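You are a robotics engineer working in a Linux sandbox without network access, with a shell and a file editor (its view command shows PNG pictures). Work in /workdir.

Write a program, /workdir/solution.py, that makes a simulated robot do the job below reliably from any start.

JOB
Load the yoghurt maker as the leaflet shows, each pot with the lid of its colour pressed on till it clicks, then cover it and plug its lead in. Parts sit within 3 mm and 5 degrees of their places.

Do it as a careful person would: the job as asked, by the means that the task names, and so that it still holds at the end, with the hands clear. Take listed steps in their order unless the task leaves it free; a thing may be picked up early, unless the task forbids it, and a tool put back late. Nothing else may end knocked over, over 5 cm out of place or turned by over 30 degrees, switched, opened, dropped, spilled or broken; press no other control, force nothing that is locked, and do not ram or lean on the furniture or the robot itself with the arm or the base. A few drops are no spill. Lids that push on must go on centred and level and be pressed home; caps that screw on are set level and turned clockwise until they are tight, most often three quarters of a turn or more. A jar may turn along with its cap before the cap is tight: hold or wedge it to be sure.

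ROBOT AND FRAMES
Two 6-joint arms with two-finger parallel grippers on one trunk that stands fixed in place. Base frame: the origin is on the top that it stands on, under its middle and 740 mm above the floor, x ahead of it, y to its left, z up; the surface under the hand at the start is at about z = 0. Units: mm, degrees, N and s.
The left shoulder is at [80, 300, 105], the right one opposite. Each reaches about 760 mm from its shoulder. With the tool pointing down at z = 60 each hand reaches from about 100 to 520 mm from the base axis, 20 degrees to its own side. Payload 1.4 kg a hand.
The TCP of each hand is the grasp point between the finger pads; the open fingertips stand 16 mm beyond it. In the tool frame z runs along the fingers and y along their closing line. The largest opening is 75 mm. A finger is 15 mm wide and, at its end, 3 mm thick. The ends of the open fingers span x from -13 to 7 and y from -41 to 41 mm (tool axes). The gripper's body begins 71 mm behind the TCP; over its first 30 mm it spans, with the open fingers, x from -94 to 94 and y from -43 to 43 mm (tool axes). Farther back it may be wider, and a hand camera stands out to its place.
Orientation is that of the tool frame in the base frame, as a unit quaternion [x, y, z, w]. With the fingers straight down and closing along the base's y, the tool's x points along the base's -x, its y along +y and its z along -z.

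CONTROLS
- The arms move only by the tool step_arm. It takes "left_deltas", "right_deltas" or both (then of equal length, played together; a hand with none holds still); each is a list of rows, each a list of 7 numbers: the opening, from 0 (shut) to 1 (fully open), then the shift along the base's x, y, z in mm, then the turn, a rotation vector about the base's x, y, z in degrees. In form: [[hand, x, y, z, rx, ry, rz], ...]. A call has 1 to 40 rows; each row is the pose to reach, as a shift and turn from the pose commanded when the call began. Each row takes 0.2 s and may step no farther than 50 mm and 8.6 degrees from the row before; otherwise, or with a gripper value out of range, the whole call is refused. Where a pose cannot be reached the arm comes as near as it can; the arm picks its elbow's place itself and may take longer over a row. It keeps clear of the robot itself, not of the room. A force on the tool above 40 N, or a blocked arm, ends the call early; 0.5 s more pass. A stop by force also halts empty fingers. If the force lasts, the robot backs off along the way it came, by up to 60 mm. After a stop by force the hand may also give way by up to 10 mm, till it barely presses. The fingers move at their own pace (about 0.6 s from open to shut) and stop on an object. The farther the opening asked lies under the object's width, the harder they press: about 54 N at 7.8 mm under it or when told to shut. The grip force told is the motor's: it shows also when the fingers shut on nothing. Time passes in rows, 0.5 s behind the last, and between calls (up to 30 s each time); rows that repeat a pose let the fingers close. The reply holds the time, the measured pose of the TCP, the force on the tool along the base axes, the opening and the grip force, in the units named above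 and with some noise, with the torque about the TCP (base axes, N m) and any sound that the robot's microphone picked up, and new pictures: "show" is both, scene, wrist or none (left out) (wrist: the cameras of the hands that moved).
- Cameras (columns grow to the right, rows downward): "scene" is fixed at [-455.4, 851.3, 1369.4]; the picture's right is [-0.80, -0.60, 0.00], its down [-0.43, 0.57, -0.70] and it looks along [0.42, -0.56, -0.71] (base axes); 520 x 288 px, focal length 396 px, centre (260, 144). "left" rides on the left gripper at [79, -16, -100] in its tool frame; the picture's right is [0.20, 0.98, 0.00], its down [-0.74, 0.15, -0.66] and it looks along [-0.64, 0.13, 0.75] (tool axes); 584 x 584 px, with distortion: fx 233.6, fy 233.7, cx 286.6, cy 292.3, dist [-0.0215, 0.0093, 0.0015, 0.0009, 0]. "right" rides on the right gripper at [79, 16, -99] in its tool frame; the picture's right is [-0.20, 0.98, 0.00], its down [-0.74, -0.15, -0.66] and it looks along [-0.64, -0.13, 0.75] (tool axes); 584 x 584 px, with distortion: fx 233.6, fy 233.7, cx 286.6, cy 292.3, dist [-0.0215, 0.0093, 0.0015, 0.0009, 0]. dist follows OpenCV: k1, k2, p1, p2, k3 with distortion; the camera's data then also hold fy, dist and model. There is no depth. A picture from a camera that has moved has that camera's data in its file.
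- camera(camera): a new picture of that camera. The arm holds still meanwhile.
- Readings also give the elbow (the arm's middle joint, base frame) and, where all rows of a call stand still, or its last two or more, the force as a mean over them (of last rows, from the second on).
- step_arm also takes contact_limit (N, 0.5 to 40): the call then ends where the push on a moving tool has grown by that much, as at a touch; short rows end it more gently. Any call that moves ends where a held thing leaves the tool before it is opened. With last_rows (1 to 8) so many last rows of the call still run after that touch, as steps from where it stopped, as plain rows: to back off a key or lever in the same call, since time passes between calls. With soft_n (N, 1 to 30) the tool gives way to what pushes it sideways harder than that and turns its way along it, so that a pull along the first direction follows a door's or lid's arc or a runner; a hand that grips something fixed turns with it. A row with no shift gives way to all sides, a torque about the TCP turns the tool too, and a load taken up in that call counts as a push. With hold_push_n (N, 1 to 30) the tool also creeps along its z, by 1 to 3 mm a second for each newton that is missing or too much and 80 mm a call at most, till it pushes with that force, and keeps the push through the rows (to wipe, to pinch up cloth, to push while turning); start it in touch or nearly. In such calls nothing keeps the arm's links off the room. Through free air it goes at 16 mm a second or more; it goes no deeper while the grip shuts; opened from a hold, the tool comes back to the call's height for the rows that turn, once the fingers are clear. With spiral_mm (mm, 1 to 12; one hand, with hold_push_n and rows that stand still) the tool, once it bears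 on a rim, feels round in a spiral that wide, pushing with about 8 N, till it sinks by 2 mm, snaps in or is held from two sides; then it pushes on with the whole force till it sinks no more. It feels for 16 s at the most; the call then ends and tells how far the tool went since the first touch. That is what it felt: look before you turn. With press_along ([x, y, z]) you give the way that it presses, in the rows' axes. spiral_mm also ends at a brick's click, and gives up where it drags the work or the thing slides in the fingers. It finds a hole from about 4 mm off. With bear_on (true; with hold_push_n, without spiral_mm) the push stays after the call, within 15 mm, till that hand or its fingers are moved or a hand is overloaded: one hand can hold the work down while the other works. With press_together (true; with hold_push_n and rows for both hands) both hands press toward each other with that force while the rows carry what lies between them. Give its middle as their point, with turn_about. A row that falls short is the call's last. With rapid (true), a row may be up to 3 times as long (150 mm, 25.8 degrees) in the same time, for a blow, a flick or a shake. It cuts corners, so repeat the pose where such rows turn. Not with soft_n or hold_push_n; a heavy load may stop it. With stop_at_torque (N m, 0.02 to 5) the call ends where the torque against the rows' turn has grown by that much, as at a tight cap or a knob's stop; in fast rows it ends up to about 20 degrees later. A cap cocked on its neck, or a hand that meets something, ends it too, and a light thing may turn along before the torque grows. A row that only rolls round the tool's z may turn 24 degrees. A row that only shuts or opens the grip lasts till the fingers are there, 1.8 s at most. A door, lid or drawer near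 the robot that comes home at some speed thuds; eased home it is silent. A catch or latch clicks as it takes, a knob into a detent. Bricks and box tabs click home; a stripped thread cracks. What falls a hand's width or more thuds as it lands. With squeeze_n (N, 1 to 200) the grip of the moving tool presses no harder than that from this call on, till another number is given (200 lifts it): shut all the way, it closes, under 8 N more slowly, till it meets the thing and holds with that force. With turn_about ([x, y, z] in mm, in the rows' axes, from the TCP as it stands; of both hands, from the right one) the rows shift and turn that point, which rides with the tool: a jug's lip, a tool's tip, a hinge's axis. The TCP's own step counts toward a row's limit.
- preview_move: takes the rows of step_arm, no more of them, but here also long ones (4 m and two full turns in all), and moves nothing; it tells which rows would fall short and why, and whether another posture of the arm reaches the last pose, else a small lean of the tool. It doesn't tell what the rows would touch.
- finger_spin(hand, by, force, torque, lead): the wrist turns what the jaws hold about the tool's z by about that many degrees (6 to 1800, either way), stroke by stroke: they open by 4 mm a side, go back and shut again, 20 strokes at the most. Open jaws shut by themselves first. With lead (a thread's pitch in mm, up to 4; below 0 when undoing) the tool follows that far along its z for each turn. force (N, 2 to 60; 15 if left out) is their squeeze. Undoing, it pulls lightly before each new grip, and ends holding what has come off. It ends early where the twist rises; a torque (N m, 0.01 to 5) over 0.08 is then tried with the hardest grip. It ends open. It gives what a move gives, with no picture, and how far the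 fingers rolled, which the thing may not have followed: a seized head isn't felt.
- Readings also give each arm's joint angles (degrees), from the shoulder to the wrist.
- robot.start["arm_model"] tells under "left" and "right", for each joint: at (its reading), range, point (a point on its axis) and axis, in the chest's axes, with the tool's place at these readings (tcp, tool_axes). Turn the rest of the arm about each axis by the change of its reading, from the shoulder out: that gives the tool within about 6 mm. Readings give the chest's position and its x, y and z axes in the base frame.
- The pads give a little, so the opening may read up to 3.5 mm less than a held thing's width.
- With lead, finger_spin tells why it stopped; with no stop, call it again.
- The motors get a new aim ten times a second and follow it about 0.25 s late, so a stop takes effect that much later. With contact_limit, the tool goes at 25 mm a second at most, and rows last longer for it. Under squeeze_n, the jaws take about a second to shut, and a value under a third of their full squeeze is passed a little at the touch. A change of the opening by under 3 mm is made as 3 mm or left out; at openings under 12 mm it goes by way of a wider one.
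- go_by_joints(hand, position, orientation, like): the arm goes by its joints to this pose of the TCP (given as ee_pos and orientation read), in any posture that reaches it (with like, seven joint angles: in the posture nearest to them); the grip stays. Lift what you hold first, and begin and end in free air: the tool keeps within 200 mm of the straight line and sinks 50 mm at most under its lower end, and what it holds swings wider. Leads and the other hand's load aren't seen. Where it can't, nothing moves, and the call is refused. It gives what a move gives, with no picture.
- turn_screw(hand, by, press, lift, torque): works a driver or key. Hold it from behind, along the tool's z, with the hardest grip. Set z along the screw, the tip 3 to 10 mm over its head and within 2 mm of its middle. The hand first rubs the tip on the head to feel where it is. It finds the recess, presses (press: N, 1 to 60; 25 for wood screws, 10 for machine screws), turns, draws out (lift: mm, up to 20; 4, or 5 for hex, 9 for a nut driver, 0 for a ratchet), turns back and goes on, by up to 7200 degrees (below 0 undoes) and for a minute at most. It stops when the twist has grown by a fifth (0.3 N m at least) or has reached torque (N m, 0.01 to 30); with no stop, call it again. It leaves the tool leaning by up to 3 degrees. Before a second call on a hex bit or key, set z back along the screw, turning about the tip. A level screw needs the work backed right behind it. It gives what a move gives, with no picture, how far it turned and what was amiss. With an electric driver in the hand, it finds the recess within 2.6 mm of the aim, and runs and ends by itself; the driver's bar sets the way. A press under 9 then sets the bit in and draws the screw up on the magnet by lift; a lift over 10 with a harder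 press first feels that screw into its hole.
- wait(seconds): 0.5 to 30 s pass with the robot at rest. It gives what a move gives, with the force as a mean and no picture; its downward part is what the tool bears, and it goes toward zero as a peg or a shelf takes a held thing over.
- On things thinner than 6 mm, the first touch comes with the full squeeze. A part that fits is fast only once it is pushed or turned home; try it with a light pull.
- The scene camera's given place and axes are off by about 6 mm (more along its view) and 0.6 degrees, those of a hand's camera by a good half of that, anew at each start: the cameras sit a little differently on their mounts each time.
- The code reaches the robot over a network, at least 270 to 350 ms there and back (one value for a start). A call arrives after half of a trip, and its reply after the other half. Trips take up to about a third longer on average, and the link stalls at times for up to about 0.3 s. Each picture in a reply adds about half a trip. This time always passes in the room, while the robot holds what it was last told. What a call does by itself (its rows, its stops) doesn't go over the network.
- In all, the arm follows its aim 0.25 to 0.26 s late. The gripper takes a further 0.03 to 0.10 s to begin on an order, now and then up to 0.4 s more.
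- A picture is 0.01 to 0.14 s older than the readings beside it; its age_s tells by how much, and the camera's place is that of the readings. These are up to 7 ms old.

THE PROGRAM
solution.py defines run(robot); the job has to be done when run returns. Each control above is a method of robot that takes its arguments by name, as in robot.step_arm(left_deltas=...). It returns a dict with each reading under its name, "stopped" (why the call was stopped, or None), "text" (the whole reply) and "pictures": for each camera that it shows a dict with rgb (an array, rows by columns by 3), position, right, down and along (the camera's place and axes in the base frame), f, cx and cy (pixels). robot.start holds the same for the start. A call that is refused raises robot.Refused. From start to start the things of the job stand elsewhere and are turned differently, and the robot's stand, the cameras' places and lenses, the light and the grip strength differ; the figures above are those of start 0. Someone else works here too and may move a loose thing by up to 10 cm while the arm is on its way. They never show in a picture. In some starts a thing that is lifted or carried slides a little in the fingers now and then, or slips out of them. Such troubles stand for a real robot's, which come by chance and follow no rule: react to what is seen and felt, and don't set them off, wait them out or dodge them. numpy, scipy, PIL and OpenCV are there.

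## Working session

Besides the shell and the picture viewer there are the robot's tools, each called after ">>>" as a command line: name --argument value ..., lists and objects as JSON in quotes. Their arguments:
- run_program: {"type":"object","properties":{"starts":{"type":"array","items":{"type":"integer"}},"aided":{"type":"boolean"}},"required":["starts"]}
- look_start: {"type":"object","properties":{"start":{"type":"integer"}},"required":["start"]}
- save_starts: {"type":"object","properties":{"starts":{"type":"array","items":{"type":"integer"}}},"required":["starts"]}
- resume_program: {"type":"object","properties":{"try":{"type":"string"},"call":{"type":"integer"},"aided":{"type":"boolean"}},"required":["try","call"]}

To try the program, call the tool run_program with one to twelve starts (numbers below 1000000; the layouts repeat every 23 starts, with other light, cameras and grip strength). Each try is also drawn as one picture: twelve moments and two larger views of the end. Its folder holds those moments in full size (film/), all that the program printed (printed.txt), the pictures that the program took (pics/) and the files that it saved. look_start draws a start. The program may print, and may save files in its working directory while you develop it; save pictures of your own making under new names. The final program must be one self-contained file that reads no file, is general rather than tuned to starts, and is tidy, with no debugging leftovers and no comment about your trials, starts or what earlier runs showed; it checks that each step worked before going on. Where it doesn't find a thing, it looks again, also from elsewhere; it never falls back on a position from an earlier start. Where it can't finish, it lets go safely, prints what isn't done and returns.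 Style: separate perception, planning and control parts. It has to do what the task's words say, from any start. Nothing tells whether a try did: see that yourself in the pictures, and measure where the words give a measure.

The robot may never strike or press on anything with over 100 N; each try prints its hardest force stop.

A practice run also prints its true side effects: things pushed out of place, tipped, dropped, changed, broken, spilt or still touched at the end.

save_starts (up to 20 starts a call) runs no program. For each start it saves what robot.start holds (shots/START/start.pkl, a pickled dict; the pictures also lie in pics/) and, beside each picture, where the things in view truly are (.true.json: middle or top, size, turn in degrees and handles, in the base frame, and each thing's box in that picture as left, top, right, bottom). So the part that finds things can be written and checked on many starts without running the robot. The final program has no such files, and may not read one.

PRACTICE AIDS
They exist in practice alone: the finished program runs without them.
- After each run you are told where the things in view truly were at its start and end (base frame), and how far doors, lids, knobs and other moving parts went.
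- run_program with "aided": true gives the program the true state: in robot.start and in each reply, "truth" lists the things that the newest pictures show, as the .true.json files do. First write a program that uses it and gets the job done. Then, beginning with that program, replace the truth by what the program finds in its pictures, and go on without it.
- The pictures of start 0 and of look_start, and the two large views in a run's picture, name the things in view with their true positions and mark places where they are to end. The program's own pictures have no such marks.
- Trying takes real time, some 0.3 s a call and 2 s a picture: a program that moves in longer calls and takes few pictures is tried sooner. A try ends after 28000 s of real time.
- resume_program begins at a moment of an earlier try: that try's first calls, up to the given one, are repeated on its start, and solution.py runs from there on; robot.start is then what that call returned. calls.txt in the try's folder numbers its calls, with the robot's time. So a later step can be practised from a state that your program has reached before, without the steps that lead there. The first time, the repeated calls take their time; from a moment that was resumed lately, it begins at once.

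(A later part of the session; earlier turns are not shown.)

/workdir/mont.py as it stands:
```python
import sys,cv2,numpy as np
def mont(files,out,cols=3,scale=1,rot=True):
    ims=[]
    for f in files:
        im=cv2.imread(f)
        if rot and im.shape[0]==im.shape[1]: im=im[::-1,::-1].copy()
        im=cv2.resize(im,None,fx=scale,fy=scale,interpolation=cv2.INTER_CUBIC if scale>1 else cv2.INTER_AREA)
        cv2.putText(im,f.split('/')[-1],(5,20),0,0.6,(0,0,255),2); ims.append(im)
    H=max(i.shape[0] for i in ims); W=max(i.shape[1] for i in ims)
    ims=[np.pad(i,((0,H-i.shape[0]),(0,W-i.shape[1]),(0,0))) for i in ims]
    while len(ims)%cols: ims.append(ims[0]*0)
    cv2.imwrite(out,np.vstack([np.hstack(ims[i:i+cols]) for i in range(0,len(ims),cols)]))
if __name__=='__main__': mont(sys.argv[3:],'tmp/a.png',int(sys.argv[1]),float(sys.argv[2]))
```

```bash
cd /workdir; cat > explib.py <<'E'
import numpy as np, cv2, pickle, time
from scipy.spatial.transform import Rotation as Rot
np.set_printoptions(precision=1,suppress=True,linewidth=200)
DOWN=np.diag([-1.,1,-1])
def rz(a): return Rot.from_euler('z',a,degrees=True).as_matrix()
def ry(a): return Rot.from_euler('y',a,degrees=True).as_matrix()
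def rx(a): return Rot.from_euler('x',a,degrees=True).as_matrix()
def ori(yaw=0,pitch=0,roll=0): return rz(yaw)@ry(-pitch)@rz(roll)@DOWN
BASE={'left':np.array([60.,300,0]),'right':np.array([60.,-300,0])}
LO=np.array([-148,-88,2,-88,2,-118.]);HI=np.array([173,118,175,88,178,118.])
def fk(h,q):
    s=1 if h=='right' else -1
    R=rz(s*q[0]); p=BASE[h]+R@[20,0,105]
    R=R@ry(q[1]); p=p+R@[0,0,264]
    R=R@ry(q[2]-90); p=p+R@[245,0,60]
    R=R@ry(q[3]-90); p=p+R@[0,0,-74]
    R=R@rx(-s*(q[4]-90))@rz(-s*q[5]); p=p+R@[-44,0,-166.3]
    return p,R@DOWN
def ik(h,p,R):
    s=1 if h=='right' else -1
    W=np.array(p)-R@[44,0,166.3]-BASE[h]
    az=np.degrees(np.arctan2(W[1],W[0])); Z=rz(-az); W=Z@W-[20,0,105]; M=Z@R@DOWN
    b,a,c=Rot.from_matrix(M).as_euler('YXZ',degrees=True)
    J=W+ry(b)@[0,0,74]; d=np.hypot(J[0],J[2]); L=np.hypot(245,60)
    ce=(d*d-264**2-L*L)/(2*264*L)
    if abs(ce)>1: return None
    e=np.arccos(ce); q2=np.degrees(np.arctan2(J[0],J[2])-np.arctan2(L*np.sin(e),264+L*np.cos(e)))
    q3=np.degrees(e+np.arctan2(60,245))
    return np.array([s*az,q2,q3,b-q2-q3+180,90-s*a,-s*c])
def ok(h,p,R):
    q=ik(h,p,R); return q is not None and (q>LO+1).all() and (q<HI-1).all()
class H:
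    def __init__(s,robot):
        s.r=robot; s.last=robot.start; s.log=[robot.start]; s.g={'left':1.,'right':1.}
    def pose(s,h): return np.array(s.last[h+'_ee_pos']),Rot.from_quat(s.last[h+'_orientation']).as_matrix()
    def mv(s,h,p=None,R=None,g=None,step=30,ang=7,hold=1,show=None,**k):
        p0,R0=s.pose(h)
        p=p0 if p is None else np.array(p,float); R=R0 if R is None else R
        if not ok(h,p,R): print('UNREACH',p,ik(h,p,R)); return
        g=s.g[h] if g is None else g
        d=p-p0; rv=np.degrees(Rot.from_matrix(R@R0.T).as_rotvec())
        n=int(max(1,np.ceil(np.linalg.norm(d)/step),np.ceil(np.linalg.norm(rv)/ang)))
        rows=[[g,*(d*min(i,n)/n),*(rv*min(i,n)/n)] for i in range(1,n+1+hold)]
        return s.rows(h,rows,p,R,show,**k)
    def rows(s,h,rows,p,R,show=None,**k):
        rows=[[float(x) for x in r] for r in rows]
        if show: k['show']=show
        o=s.r.step_arm(**{h+'_deltas':rows},**k)
        s.g[h]=rows[-1][0]; s.last=o; o['rows']=(h,rows)
        Rm=s.pose(h)[1]
        print(f"t={o['time_s']:.1f}",h,'cmd',p,'err',np.array(o[h+'_ee_pos'])-p,'rot',np.degrees(Rot.from_matrix(Rm@R.T).as_rotvec()),'F',o[h+'_ft_force'],'w',o[h+'_grip_width'],o[h+'_grasp_force'],'q',o[h+'_joint angles'],o['stopped'],[l for l in o['text'].split('\n') if 'reach' in l or 'sound' in l or 'click' in l])
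        s.log.append(o)
        return o
    def save(s): pickle.dump(s.log,open('log.pkl','wb'))
E
cat > tmp/main.py <<'E'
def run(robot):
    h=H(robot)
    P=[([157,-537,150],ori(-45,5)),([330,-320,170],ori(0,0)),([480,-330,300],ori(0,55)),([520,-330,380],ori(0,70)),([550,-400,330],ori(0,60)),([550,-260,330],ori(0,60)),([560,-400,230],ori(0,45)),
     ([400,-290,170],ori(0,10)),([400,-290,130],ori(0,0)),([330,-290,130],ori(0,0,60)),([330,-290,130],ori(0,0,-60)),([330,-260,130],ori(0,0,-100)),
     ([340,-200,110],ori(0,0,-80)),([330,-170,70],ori(0,0,-80)),([280,-110,90],ori(0,0,0)),([290,-90,60],ori(0,0,0)),([293,-50,50],ori(0,0,20)),([293,-50,150],ori(0,0,40)),
     ([460,0,170],ori(36,20)),([520,20,130],ori(36,30)),([330,-300,170],ori(0,5)),([263,-489,150],ori(-40,0)),([263,-489,100],ori(-40,0)),([430,-472,100],ori(-20,0)),([430,-564,130],ori(-30,10)),([263,-489,150],ori(-40,0))]
    for p,R in P: h.mv('right',p,R,show='wrist')
    P=[([314,162,150],ori(-30,0)),([314,162,60],ori(-30,0)),([363,59,100],ori(-40,0)),([293,-50,100],ori(-50,0)),([293,-50,100],ori(-50,0,-50)),([450,100,150],ori(-30,15)),([540,40,150],ori(-30,35)),([300,-100,150],ori(-60,15)),([330,-200,150],ori(-60,40)),([350,-290,170],ori(-60,50)),([314,162,150],ori(-30,0))]
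    for p,R in P: h.mv('left',p,R,show='wrist')
    h.save()
E
cat explib.py tmp/main.py > solution.py; python3 -c "
from solution import *
d=pickle.load(open('shots/1/start.pkl','rb'))
for o in [d]+pickle.load(open('runs/004_start1/log.pkl','rb'))[-3:]:
  for h in ('left','right'):
    q=np.delete(o[h+'_joint angles'],2); p,R=fk(h,q); print(p,o[h+'_ee_pos'],ik(h,o[h+'_ee_pos'],Rot.from_quat(o[h+'_orientation']).as_matrix()),q)
"
```

```text
[399.3 296.5 130.1] [399.4, 296.8, 130.2] [ 0.3 24.9 72.9 81.9 89.7  0.6] [ 0.3 24.9 72.9 81.9 89.6  0.7]
[ 157.2 -536.8  130.7] [157.2, -536.8, 130.9] [-59.    1.3 102.1  77.1  90.4 -58.4] [-59.    1.3 102.1  77.1  90.4 -58.4]
[399.3 296.5 130.1] [399.5, 296.5, 130.2] [ 0.3 24.9 72.9 81.9 89.7  0.7] [ 0.3 24.9 72.9 81.9 89.6  0.7]
[ 257.7 -128.2   31.9] [257.3, -128.3, 31.7] [ 29.5   2.7 124.3  52.1  86.6  74.4] [ 29.5   2.6 124.3  52.   86.6  74.4]
[399.3 296.5 130.1] [399.5, 296.4, 130.2] [ 0.4 24.9 72.9 81.9 89.7  0.7] [ 0.3 24.9 72.9 81.9 89.6  0.7]
[ 252.6 -135.5   98.9] [252.8, -135.6, 98.8] [ 34.3   5.4 105.3  71.1  89.5  35.4] [ 34.4   5.3 105.3  71.1  89.5  35.4]
[399.3 296.5 130.1] [399.5, 296.5, 130.3] [ 0.3 24.9 72.8 81.9 89.7  0.7] [ 0.3 24.9 72.9 81.9 89.6  0.7]
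[410.   -3.3  99.8] [409.9, -3.8, 99.8] [39.5 52.6 33.1 86.9 91.7 14.1] [39.6 52.5 33.2 86.7 91.8 14.1]
```

>>> run_program --starts '[1]' --aided true

```text
start 1: the program ran to its end; ended at 74 s after 29 calls; force stops 0; side effects: none; picture: runs/005_start1/film.png
truly, at the start (base frame, mm): yoghurt maker middle [352.0, -292.0, 26.0], turned -90.0 degrees; plain yoghurt pot middle [429.0, -564.0, 32.0], turned 51.0 degrees; damson yoghurt pot middle [263.0, -489.0, 32.0], turned 25.0 degrees; quince yoghurt pot middle [430.0, -472.0, 32.0], turned -16.0 degrees; damson yoghurt pot middle [538.0, -400.0, 32.0], turned -42.0 degrees; quince yoghurt pot middle [140.0, -585.0, 32.0], turned 128.0 degrees; damson yoghurt pot middle [405.0, -678.0, 32.0], turned -62.0 degrees; quince yoghurt pot middle [534.0, -484.0, 32.0], turned 98.0 degrees; clear cover middle [544.0, 38.0, 42.0], turned -92.0 degrees; white pot lid middle [363.0, 59.0, 8.0], turned -93.0 degrees; purple pot lid middle [136.0, 169.0, 8.0], turned -114.0 degrees; yellow pot lid middle [143.0, -206.0, 8.0], turned 25.0 degrees; purple pot lid middle [150.0, -69.0, 8.0], turned -96.0 degrees; yellow pot lid middle [234.0, -595.0, 8.0], turned 26.0 degrees; purple pot lid middle [293.0, -50.0, 8.0], turned -109.0 degrees; yellow pot lid middle [314.0, 162.0, 8.0], turned 149.0 degrees
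truly, at the end (base frame, mm): yoghurt maker middle [352.0, -292.0, 26.0], turned -90.0 degrees; plain yoghurt pot middle [429.0, -564.0, 32.0], turned 51.0 degrees; damson yoghurt pot middle [263.0, -489.0, 32.0], turned 25.0 degrees; quince yoghurt pot middle [430.0, -472.0, 32.0], turned -16.0 degrees; damson yoghurt pot middle [538.0, -400.0, 32.0], turned -42.0 degrees; quince yoghurt pot middle [140.0, -585.0, 32.0], turned 128.0 degrees; damson yoghurt pot middle [405.0, -678.0, 32.0], turned -62.0 degrees; quince yoghurt pot middle [534.0, -484.0, 32.0], turned 98.0 degrees; clear cover middle [544.0, 38.0, 42.0], turned -92.0 degrees; white pot lid middle [363.0, 59.0, 8.0], turned -93.0 degrees; purple pot lid middle [136.0, 169.0, 8.0], turned -114.0 degrees; yellow pot lid middle [143.0, -206.0, 8.0], turned 25.0 degrees; purple pot lid middle [150.0, -69.0, 8.0], turned -96.0 degrees; yellow pot lid middle [234.0, -595.0, 8.0], turned 26.0 degrees; purple pot lid middle [293.0, -50.0, 8.0], turned -109.0 degrees; yellow pot lid middle [314.0, 162.0, 8.0], turned 149.0 degrees
 17.4, 0.0, 99.2, 64.0, 89.8, 36.9] None []
t=42.8 right cmd [293. -50.  50.] err [0.8 1.8 0.1] rot [ 0.2 -0.3 -0.9] F [-1.1, -1.5, -0.6] w 75.1 0.1 q [44.0, 25.8, 0.0, 89.8, 64.0, 90.1, 24.9] None []
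UNREACH [293. -50. 150.] [46.2 26.6 66.  87.5 90.   6.2]
UNREACH [460.   0. 170.] None
UNREACH [520.  20. 130.] None
t=46.1 right cmd [ 330. -300.  170.] err [ 2.1 -3.2 -2.8] rot [-0.7 -0.2  0.1] F [-2.2, -0.1, -1.5] w 75.1 0.0 q [-0.2, 5.5, 0.0, 88.5, 80.8, 90.7, -0.4] None []
t=48.8 right cmd [ 263. -489.  150.] err [1.  1.1 0.9] rot [ 0.  -0.3  0.3] F [-2.2, 1.4, -1.6] w 75.1 0.0 q [-42.4, 11.0, 0.0, 86.6, 82.3, 89.8, -2.7] None []
t=50.5 right cmd [ 263. -489.  100.] err [-3.7  2.7  1.8] rot [0.9 0.7 0.1] F [1.1, -1.0, 0.9] w 75.1 0.0 q [-42.7, 10.9, 0.0, 98.1, 72.0, 89.8, -2.8] None []
t=53.0 right cmd [ 430. -472.  100.] err [ 4.3 -1.4 -1.7] rot [-0.2 -1.4 -0.4] F [-3.7, 2.6, -1.1] w 75.1 0.0 q [-24.6, 43.7, 0.0, 50.1, 84.9, 89.6, -4.2] None []
UNREACH [ 430. -564.  130.] [-35.3  51.6  27.4  91.   89.1  -5.3]
t=55.5 right cmd [ 263. -489.  150.] err [ 0.6 -1.2  0.3] rot [0.3 0.5 0.4] F [1.5, 0.0, 1.1] w 75.1 0.1 q [-42.5, 11.9, 0.0, 85.8, 82.9, 90.1, -2.9] None []
t=57.9 left cmd [314. 162. 150.] err [ 2.2 -2.8 -0.5] rot [-0.5  0.   0.2] F [1.2, -0.4, -0.4] w 75.1 0.0 q [28.7, 14.3, 0.0, 82.9, 82.7, 89.6, -1.1] None []
t=59.8 left cmd [314. 162.  60.] err [-4.7  0.8  2.8] rot [0.1 0.4 0.1] F [-0.7, 0.0, 1.3] w 75.1 0.0 q [29.0, 14.2, 0.0, 102.9, 63.3, 89.9, -1.0] None []
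t=62.2 left cmd [363.  59. 100.] err [ 2.8  1.3 -0.5] rot [-0.5 -0.8  0.4] F [-2.7, 2.3, -1.5] w 75.1 0.1 q [38.3, 36.7, 0.0, 61.6, 80.8, 90.1, -1.3] None []
UNREACH [293. -50. 100.] [55.7 49.2 40.1 90.7 90.   5.7]
UNREACH [293. -50. 100.] [ 60.2  44.7  48.2  87.1  90.  -39.8]
t=64.2 left cmd [450. 100. 150.] err [-2.5  3.2 -1.6] rot [ 1.1  0.4 -0.2] F [-4.0, 1.8, -2.2] w 75.1 0.0 q [27.2, 36.8, 0.0, 49.6, 79.6, 90.0, -2.9] None []
t=66.3 left cmd [540.  40. 150.] err [-2.   1.8  0.6] rot [ 0.9  0.  -0.5] F [-3.3, 1.5, -2.3] w 75.1 0.1 q [28.3, 44.0, 0.0, 41.7, 59.8, 89.4, -2.2] None []
UNREACH [ 300. -100.  150.] [59.  52.3 21.2 91.5 89.8 -0.9]
t=69.8 left cmd [ 330. -200.  150.] err [ 2.9 -4.7  2.3] rot [-1.6  0.  -0.5] F [-1.4, 2.6, -1.3] w 75.1 0.1 q [61.5, 44.5, 0.0, 43.5, 50.6, 90.0, 1.3] None []
UNREACH [ 350. -290.  170.] None
t=73.6 left cmd [314. 162. 150.] err [ 1.1 -2.8 -4.2] rot [0.2 0.3 0.9] F [1.7, -0.7, 0.6] w 75.1 0.0 q [29.0, 14.4, 0.0, 83.6, 82.3, 90.0, -0.1] None []
```

```bash
cd /workdir; R=$(ls -d runs/* | tail -1); echo $R; cut -c1-220 $R/printed.txt; python3 mont.py 3 1 $(ls $R/pics/*right.png | tail -n +4 | head -6)
```

```text
runs/005_start1
t=2.3 right cmd [ 157. -537.  150.] err [-0.3 -1.1 -0.5] rot [-0.2  0.6  1. ] F [-0.7, 1.6, -1.6] w 75.1 0.0 q [-65.1, 1.6, 0.0, 96.8, 77.1, 88.7, -21.0] None []
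t=5.6 right cmd [ 330. -320.  170.] err [1.7 0.3 0.4] rot [ 0.7 -0.8 -0.6] F [-1.4, 0.5, -0.5] w 75.1 0.1 q [-4.1, 9.9, 0.0, 83.3, 86.1, 89.3, -3.4] None []
t=8.5 right cmd [ 480. -330.  300.] err [-2.9  1.1 -2.6] rot [-0.3  1.8 -0.6] F [2.7, -0.5, 1.9] w 75.1 0.1 q [-5.0, 0.8, 0.0, 77.8, 48.2, 86.6, -3.0] None []
t=10.6 right cmd [ 520. -330.  380.] err [ 1.1  0.2 -1.6] rot [ 0.2 -0.3  0.4] F [-2.0, 0.5, -1.5] w 75.1 0.1 q [-5.5, 3.7, 0.0, 68.3, 37.8, 84.4, -1.8] None []
t=12.7 right cmd [ 550. -400.  330.] err [ 1.  -1.   6.9] rot [ 0.4 -1.7 -0.7] F [-2.0, 1.4, -3.3] w 75.1 0.0 q [-15.4, 17.8, 0.0, 53.9, 47.4, 76.9, -6.7] None []
t=15.0 right cmd [ 550. -260.  330.] err [-1.3  2.8 -1.8] rot [-0.2  0.5  1.3] F [-2.4, -0.7, -2.9] w 75.1 0.0 q [6.3, 15.2, 0.0, 58.1, 47.4, 94.4, 2.3] None []
t=17.5 right cmd [ 560. -400.  230.] err [ 3.2 -3.   1.6] rot [-0.2 -0.7 -1.7] F [-2.7, 1.4, -1.8] w 75.1 0.1 q [-13.6, 26.9, 0.0, 55.8, 52.3, 81.5, -8.5] None []
t=20.3 right cmd [ 400. -290.  170.] err [ 1.3  1.3 -3. ] rot [0.9 0.5 1.3] F [1.1, -1.1, -0.4] w 75.1 0.1 q [1.4, 17.4, 0.0, 74.0, 79.2, 89.0, 0.2] None []
t=21.9 right cmd [ 400. -290.  130.] err [-2.6 -0.1  0.3] rot [ 0.   0.1 -0.2] F [-2.7, -0.8, -1.0] w 75.1 0.1 q [1.4, 24.8, 0.0, 73.0, 82.2, 90.0, 1.6] None []
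t=25.0 right cmd [ 330. -290.  130.] err [-2.2  0.1  0.4] rot [-0.2  0.7 -1.2] F [2.3, 0.1, 0.2] w 75.1 0.0 q [9.4, 5.4, 0.0, 97.8, 77.4, 90.1, -49.4] None []
t=29.7 right cmd [ 330. -290.  130.] err [ 0.5 -0.7 -0.5] rot [-0.5  0.7  1.7] F [1.5, -0.7, 0.4] w 75.1 0.1 q [-5.2, 5.5, 0.0, 97.8, 77.3, 90.5, 53.2] None []
t=32.2 right cmd [ 330. -260.  130.] err [-1.4 -0.8 -0.6] rot [-0.3  0.5 -0.1] F [1.6, -0.7, 1.0] w 75.1 0.1 q [-0.7, -2.0, 0.0, 105.5, 77.0, 90.4, 99.5] None []
t=34.0 right cmd [ 340. -200.  110.] err [0.  0.1 1.4] rot [-0.1 -0.1 -1.6] F [-2.3, 0.1, -0.8] w 75.1 0.1 q [11.2, 4.3, 0.0, 103.2, 72.4, 90.1, 92.8] None []
t=35.7 right cmd [ 330. -170.   70.] err [ 0.2 -0.9  0.9] rot [ 0.2 -0.3  1.3] F [0.4, 0.1, 1.7] w 75.1 0.0 q [17.1, 5.3, 0.0, 111.5, 62.9, 89.9, 95.8] None []
t=39.3 right cmd [ 280. -110.   90.] err [ 2.9  2.6 -1.5] rot [ 0.5 -0.1 -1.3] F [-0.4, -0.2, -1.6] w 75.1 0.0 q [35.5, 12.5, 0.0, 99.0, 68.2, 89.7, 36.8] None []
t=41.0 right cmd [290. -90.  60.] err [-3.4 -1.2  1.2] rot [-0.2  0.6  0.8] F [-0.4, -1.3, 0.8] w 75.1 0.1 q [37.6, 17.4, 0.0, 99.2, 64.0, 89.8, 36.9] None []
t=42.8 right cmd [293. -50.  50.] err [0.8 1.8 0.1] rot [ 0.2 -0.3 -0.9] F [-1.1, -1.5, -0.6] w 75.1 0.1 q [44.0, 25.8, 0.0, 89.8, 64.0, 90.1, 24.9] None []
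UNREACH [293. -50. 150.] [46.2 26.6 66.  87.5 90.   6.2]
UNREACH [460.   0. 170.] None
UNREACH [520.  20. 130.] None
t=46.1 right cmd [ 330. -300.  170.] err [ 2.1 -3.2 -2.8] rot [-0.7 -0.2  0.1] F [-2.2, -0.1, -1.5] w 75.1 0.0 q [-0.2, 5.5, 0.0, 88.5, 80.8, 90.7, -0.4] None []
t=48.8 right cmd [ 263. -489.  150.] err [1.  1.1 0.9] rot [ 0.  -0.3  0.3] F [-2.2, 1.4, -1.6] w 75.1 0.0 q [-42.4, 11.0, 0.0, 86.6, 82.3, 89.8, -2.7] None []
t=50.5 right cmd [ 263. -489.  100.] err [-3.7  2.7  1.8] rot [0.9 0.7 0.1] F [1.1, -1.0, 0.9] w 75.1 0.0 q [-42.7, 10.9, 0.0, 98.1, 72.0, 89.8, -2.8] None []
t=53.0 right cmd [ 430. -472.  100.] err [ 4.3 -1.4 -1.7] rot [-0.2 -1.4 -0.4] F [-3.7, 2.6, -1.1] w 75.1 0.0 q [-24.6, 43.7, 0.0, 50.1, 84.9, 89.6, -4.2] None []
UNREACH [ 430. -564.  130.] [-35.3  51.6  27.4  91.   89.1  -5.3]
t=55.5 right cmd [ 263. -489.  150.] err [ 0.6 -1.2  0.3] rot [0.3 0.5 0.4] F [1.5, 0.0, 1.1] w 75.1 0.1 q [-42.5, 11.9, 0.0, 85.8, 82.9, 90.1, -2.9] None []
t=57.9 left cmd [314. 162. 150.] err [ 2.2 -2.8 -0.5] rot [-0.5  0.   0.2] F [1.2, -0.4, -0.4] w 75.1 0.0 q [28.7, 14.3, 0.0, 82.9, 82.7, 89.6, -1.1] None []
t=59.8 left cmd [314. 162.  60.] err [-4.7  0.8  2.8] rot [0.1 0.4 0.1] F [-0.7, 0.0, 1.3] w 75.1 0.0 q [29.0, 14.2, 0.0, 102.9, 63.3, 89.9, -1.0] None []
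t=62.2 left cmd [363.  59. 100.] err [ 2.8  1.3 -0.5] rot [-0.5 -0.8  0.4] F [-2.7, 2.3, -1.5] w 75.1 0.1 q [38.3, 36.7, 0.0, 61.6, 80.8, 90.1, -1.3] None []
UNREACH [293. -50. 100.] [55.7 49.2 40.1 90.7 90.   5.7]
UNREACH [293. -50. 100.] [ 60.2  44.7  48.2  87.1  90.  -39.8]
t=64.2 left cmd [450. 100. 150.] err [-2.5  3.2 -1.6] rot [ 1.1  0.4 -0.2] F [-4.0, 1.8, -2.2] w 75.1 0.0 q [27.2, 36.8, 0.0, 49.6, 79.6, 90.0, -2.9] None []
t=66.3 left cmd [540.  40. 150.] err [-2.   1.8  0.6] rot [ 0.9  0.  -0.5] F [-3.3, 1.5, -2.3] w 75.1 0.1 q [28.3, 44.0, 0.0, 41.7, 59.8, 89.4, -2.2] None []
UNREACH [ 300. -100.  150.] [59.  52.3 21.2 91.5 89.8 -0.9]
t=69.8 left cmd [ 330. -200.  150.] err [ 2.9 -4.7  2.3] rot [-1.6  0.  -0.5] F [-1.4, 2.6, -1.3] w 75.1 0.1 q [61.5, 44.5, 0.0, 43.5, 50.6, 90.0, 1.3] None []
UNREACH [ 350. -290.  170.] None
t=73.6 left cmd [314. 162. 150.] err [ 1.1 -2.8 -4.2] rot [0.2 0.3 0.9] F [1.7, -0.7, 0.6] w 75.1 0.0 q [29.0, 14.4, 0.0, 83.6, 82.3, 90.0, -0.1] None []
```

View /workdir/tmp/a.png

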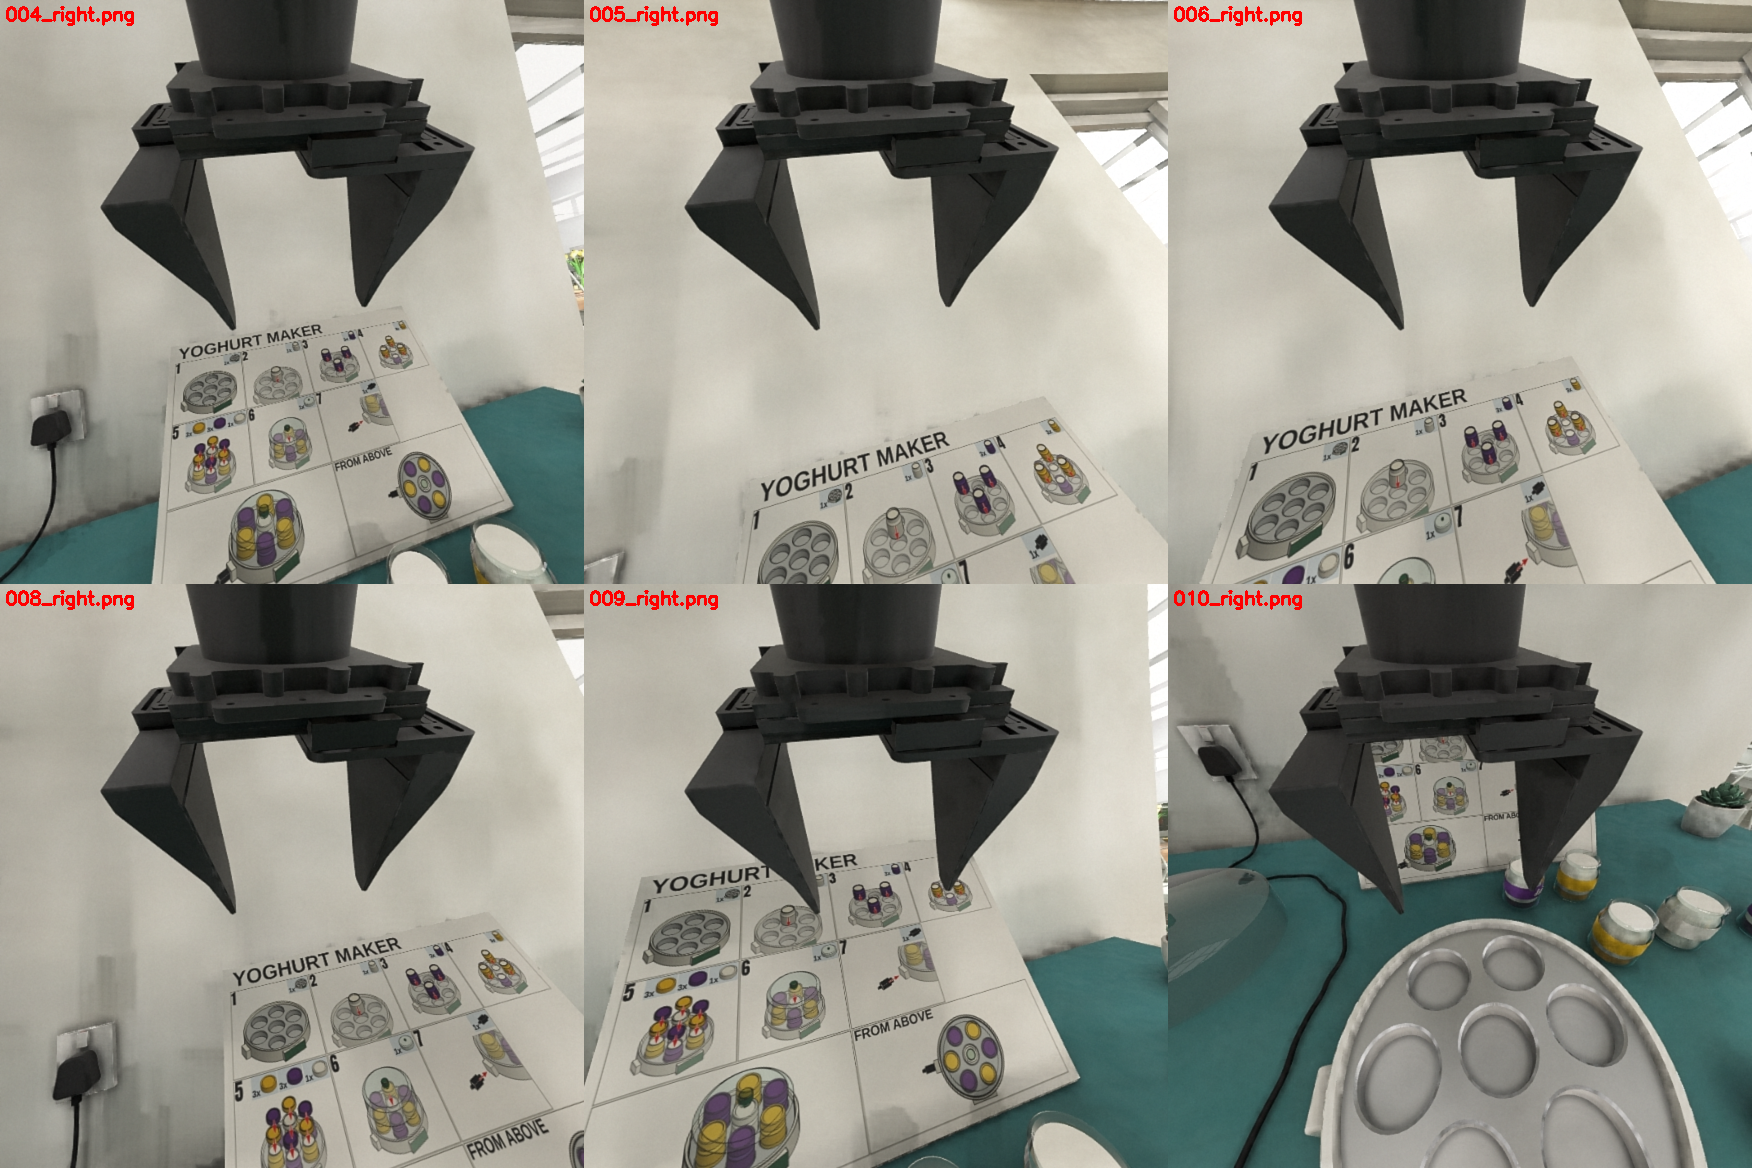

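```bash
cd /workdir; python3 -c "
import cv2,numpy as np
im=cv2.imread('runs/005_start1/pics/009_right.png')[::-1,::-1]
a=cv2.resize(im[240:584,0:510],None,fx=3,fy=3,interpolation=cv2.INTER_CUBIC); cv2.imwrite('tmp/b.png',a)
"; python3 mont.py 3 1 $(ls runs/005_start1/pics/*right.png | tail -n 13 | sed -n '1p;3p;4p;5p;6p;9p;11p;12p') $(ls runs/005_start1/pics/*left.png | tail -3 | head -1)
```

```text
(no output)
```

View /workdir/tmp/b.png

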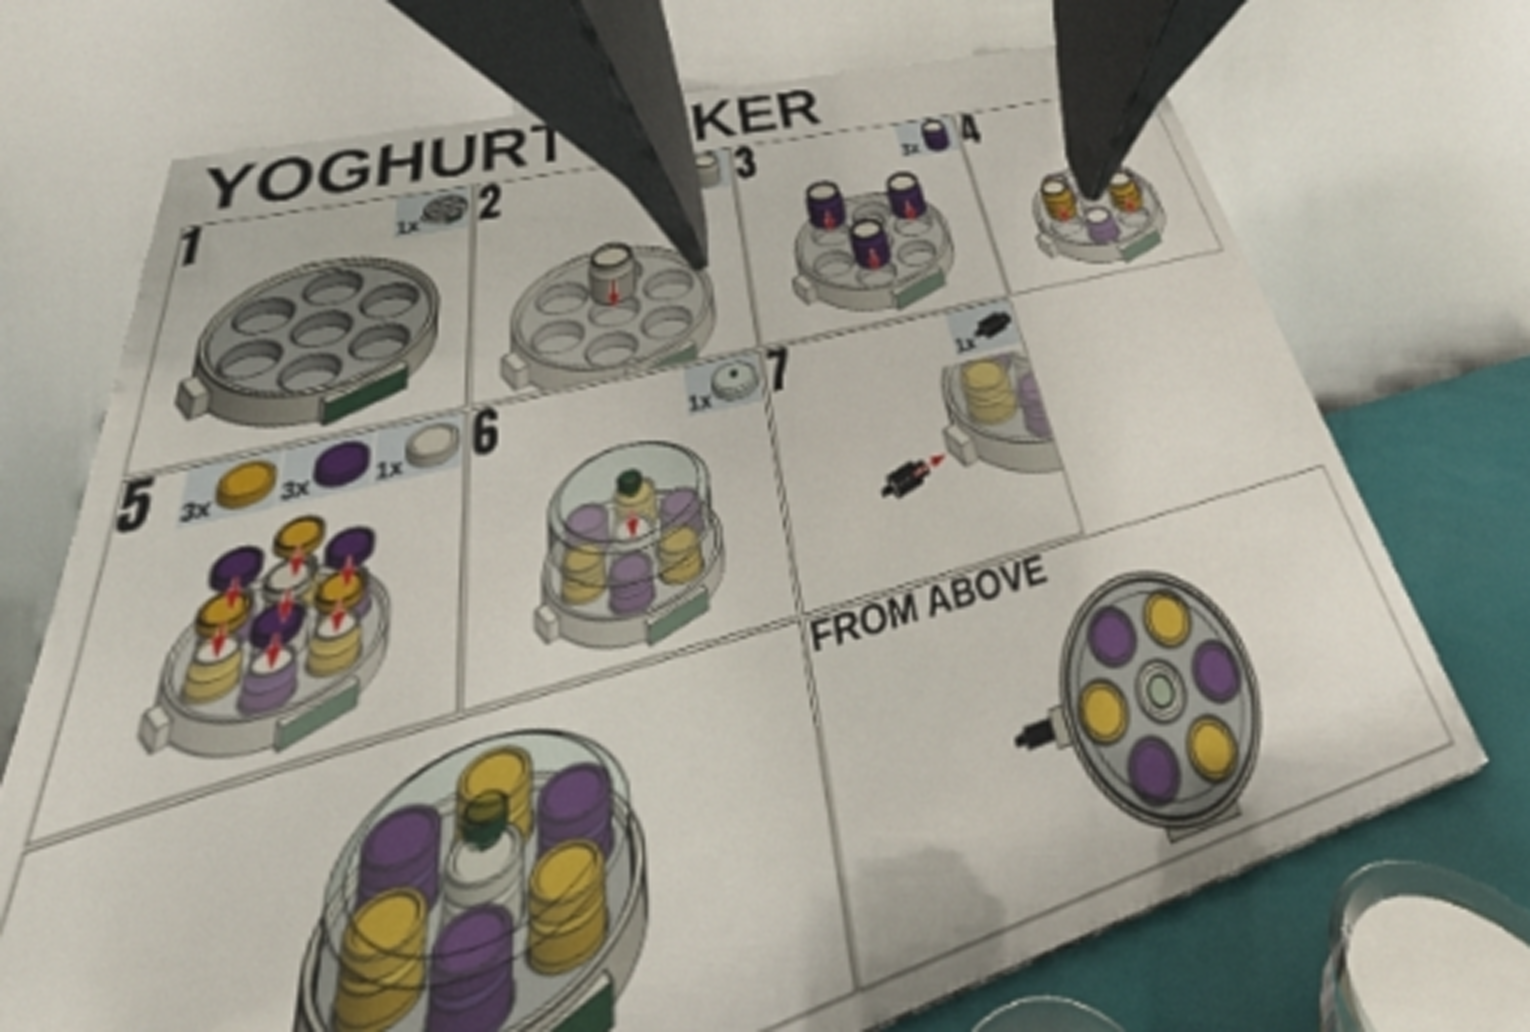

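View /workdir/tmp/a.png

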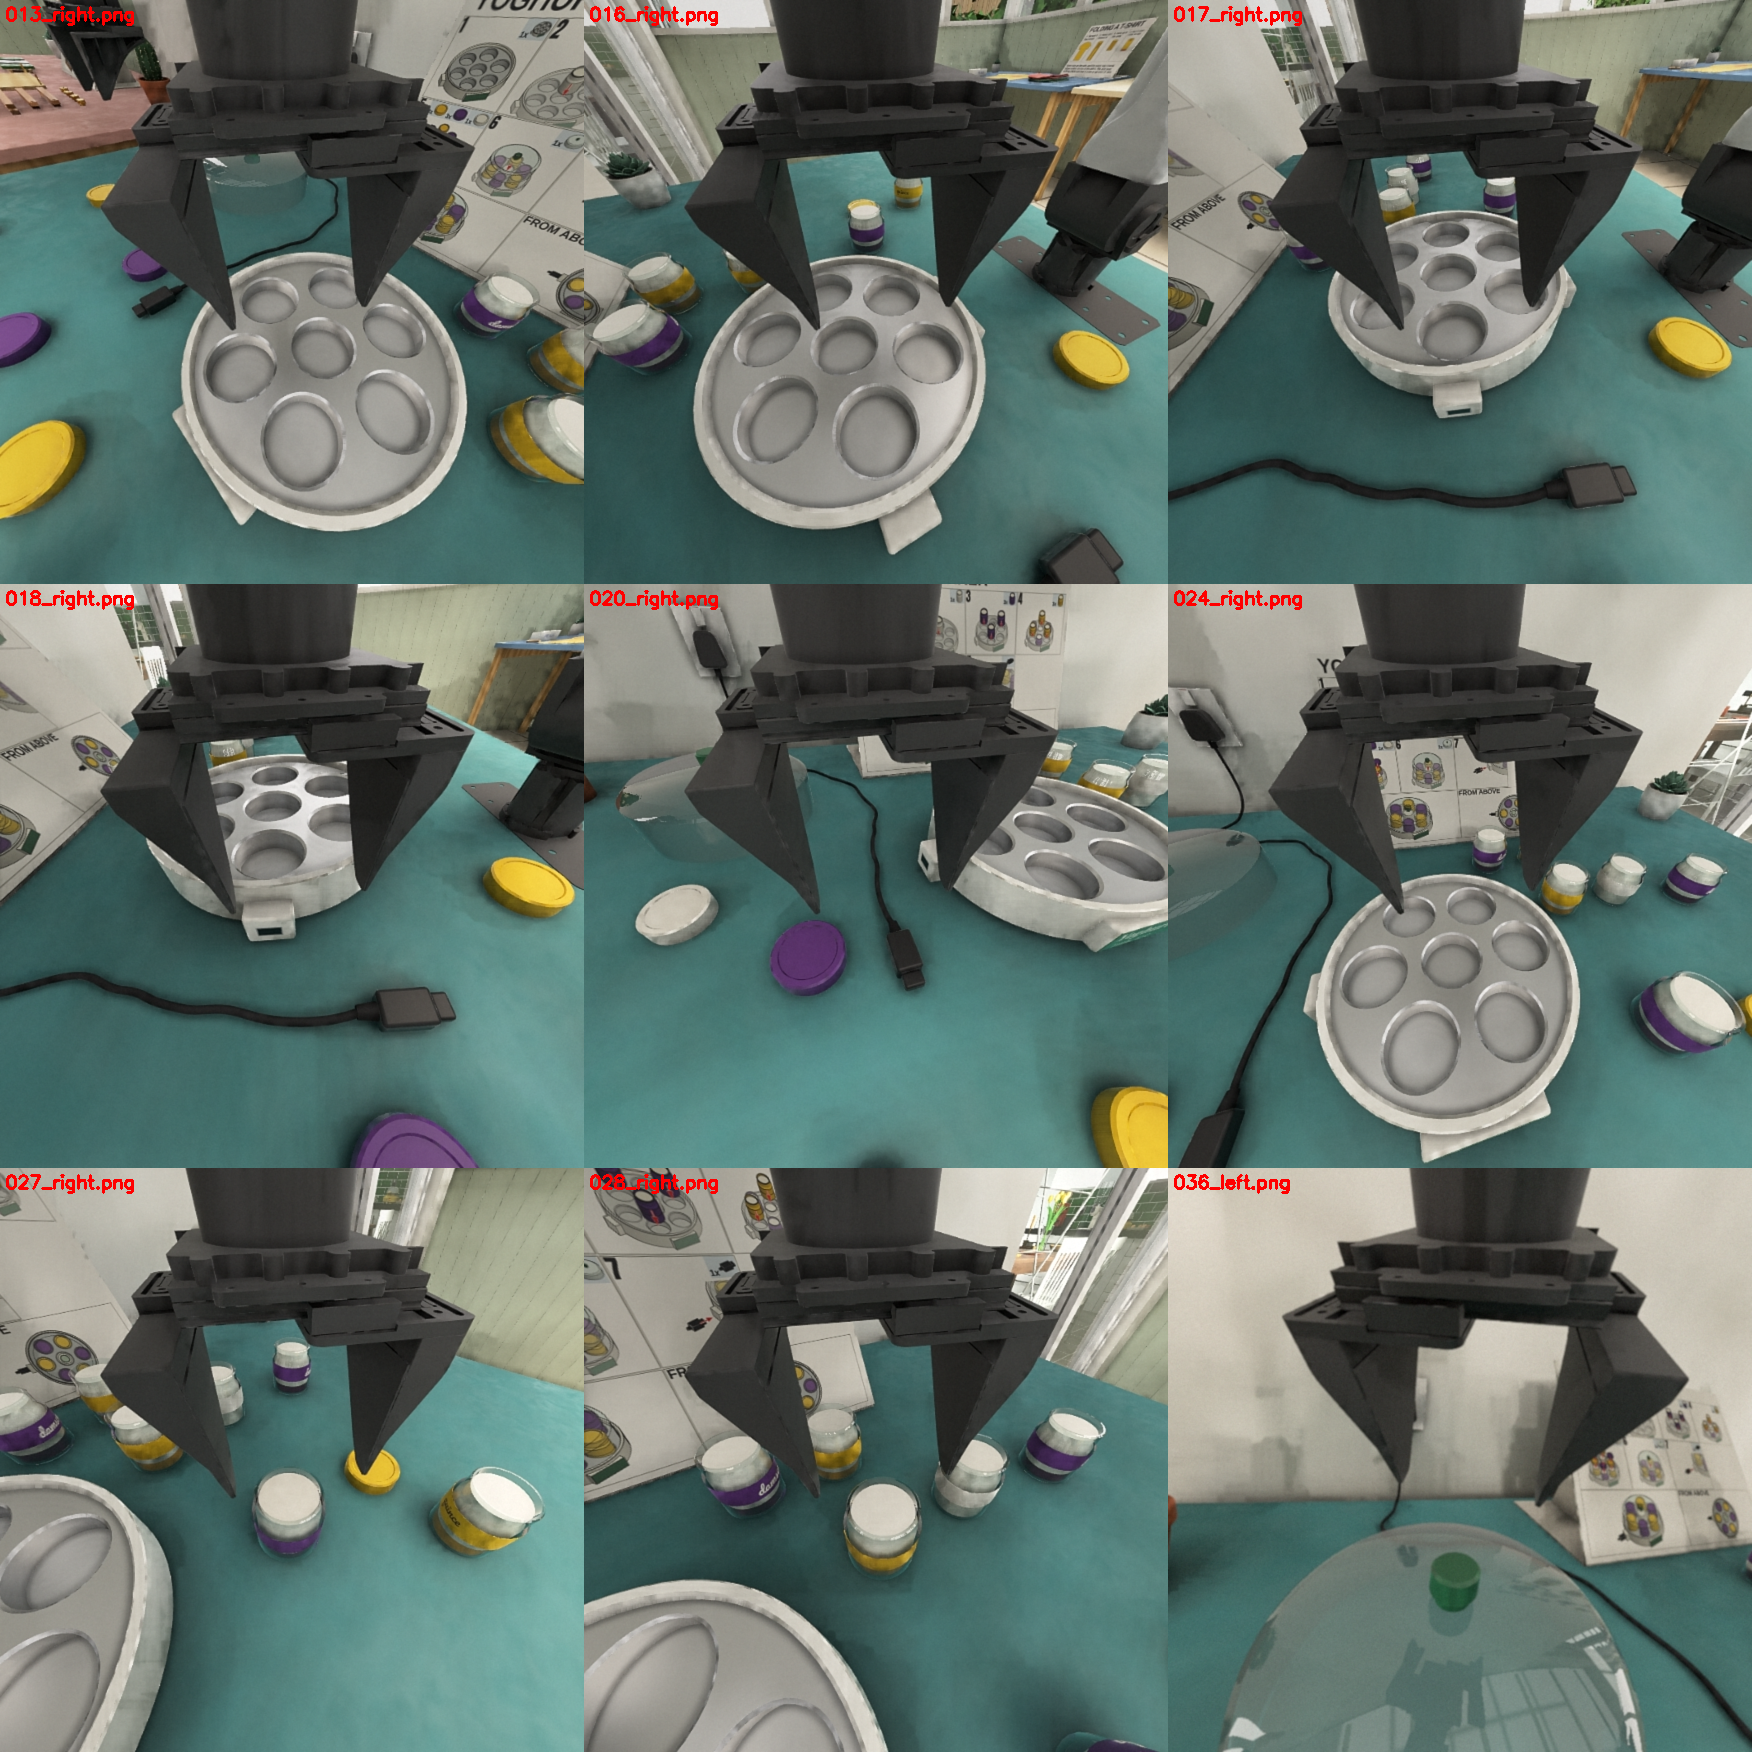

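```bash
cd /workdir; python3 -c "
import cv2,numpy as np
def c(n,x,y,w,h,s,gam=1):
    im=cv2.imread(f'runs/005_start1/pics/{n}.png')[::-1,::-1]
    im=(255*(im/255.)**gam).astype(np.uint8)
    return cv2.resize(im[y:y+h,x:x+w],None,fx=s,fy=s,interpolation=cv2.INTER_CUBIC)
a=np.hstack([c('013_right',170,240,300,300,3),c('027_right',410,280,150,150,6)])
b=np.hstack([c('027_right',240,290,100,100,6),c('018_right',220,270,100,100,6),c('018_right',350,370,120,120,5,0.6)])
cv2.imwrite('tmp/a.png',np.vstack([a,b]))
"
```

```text
(no output)
```

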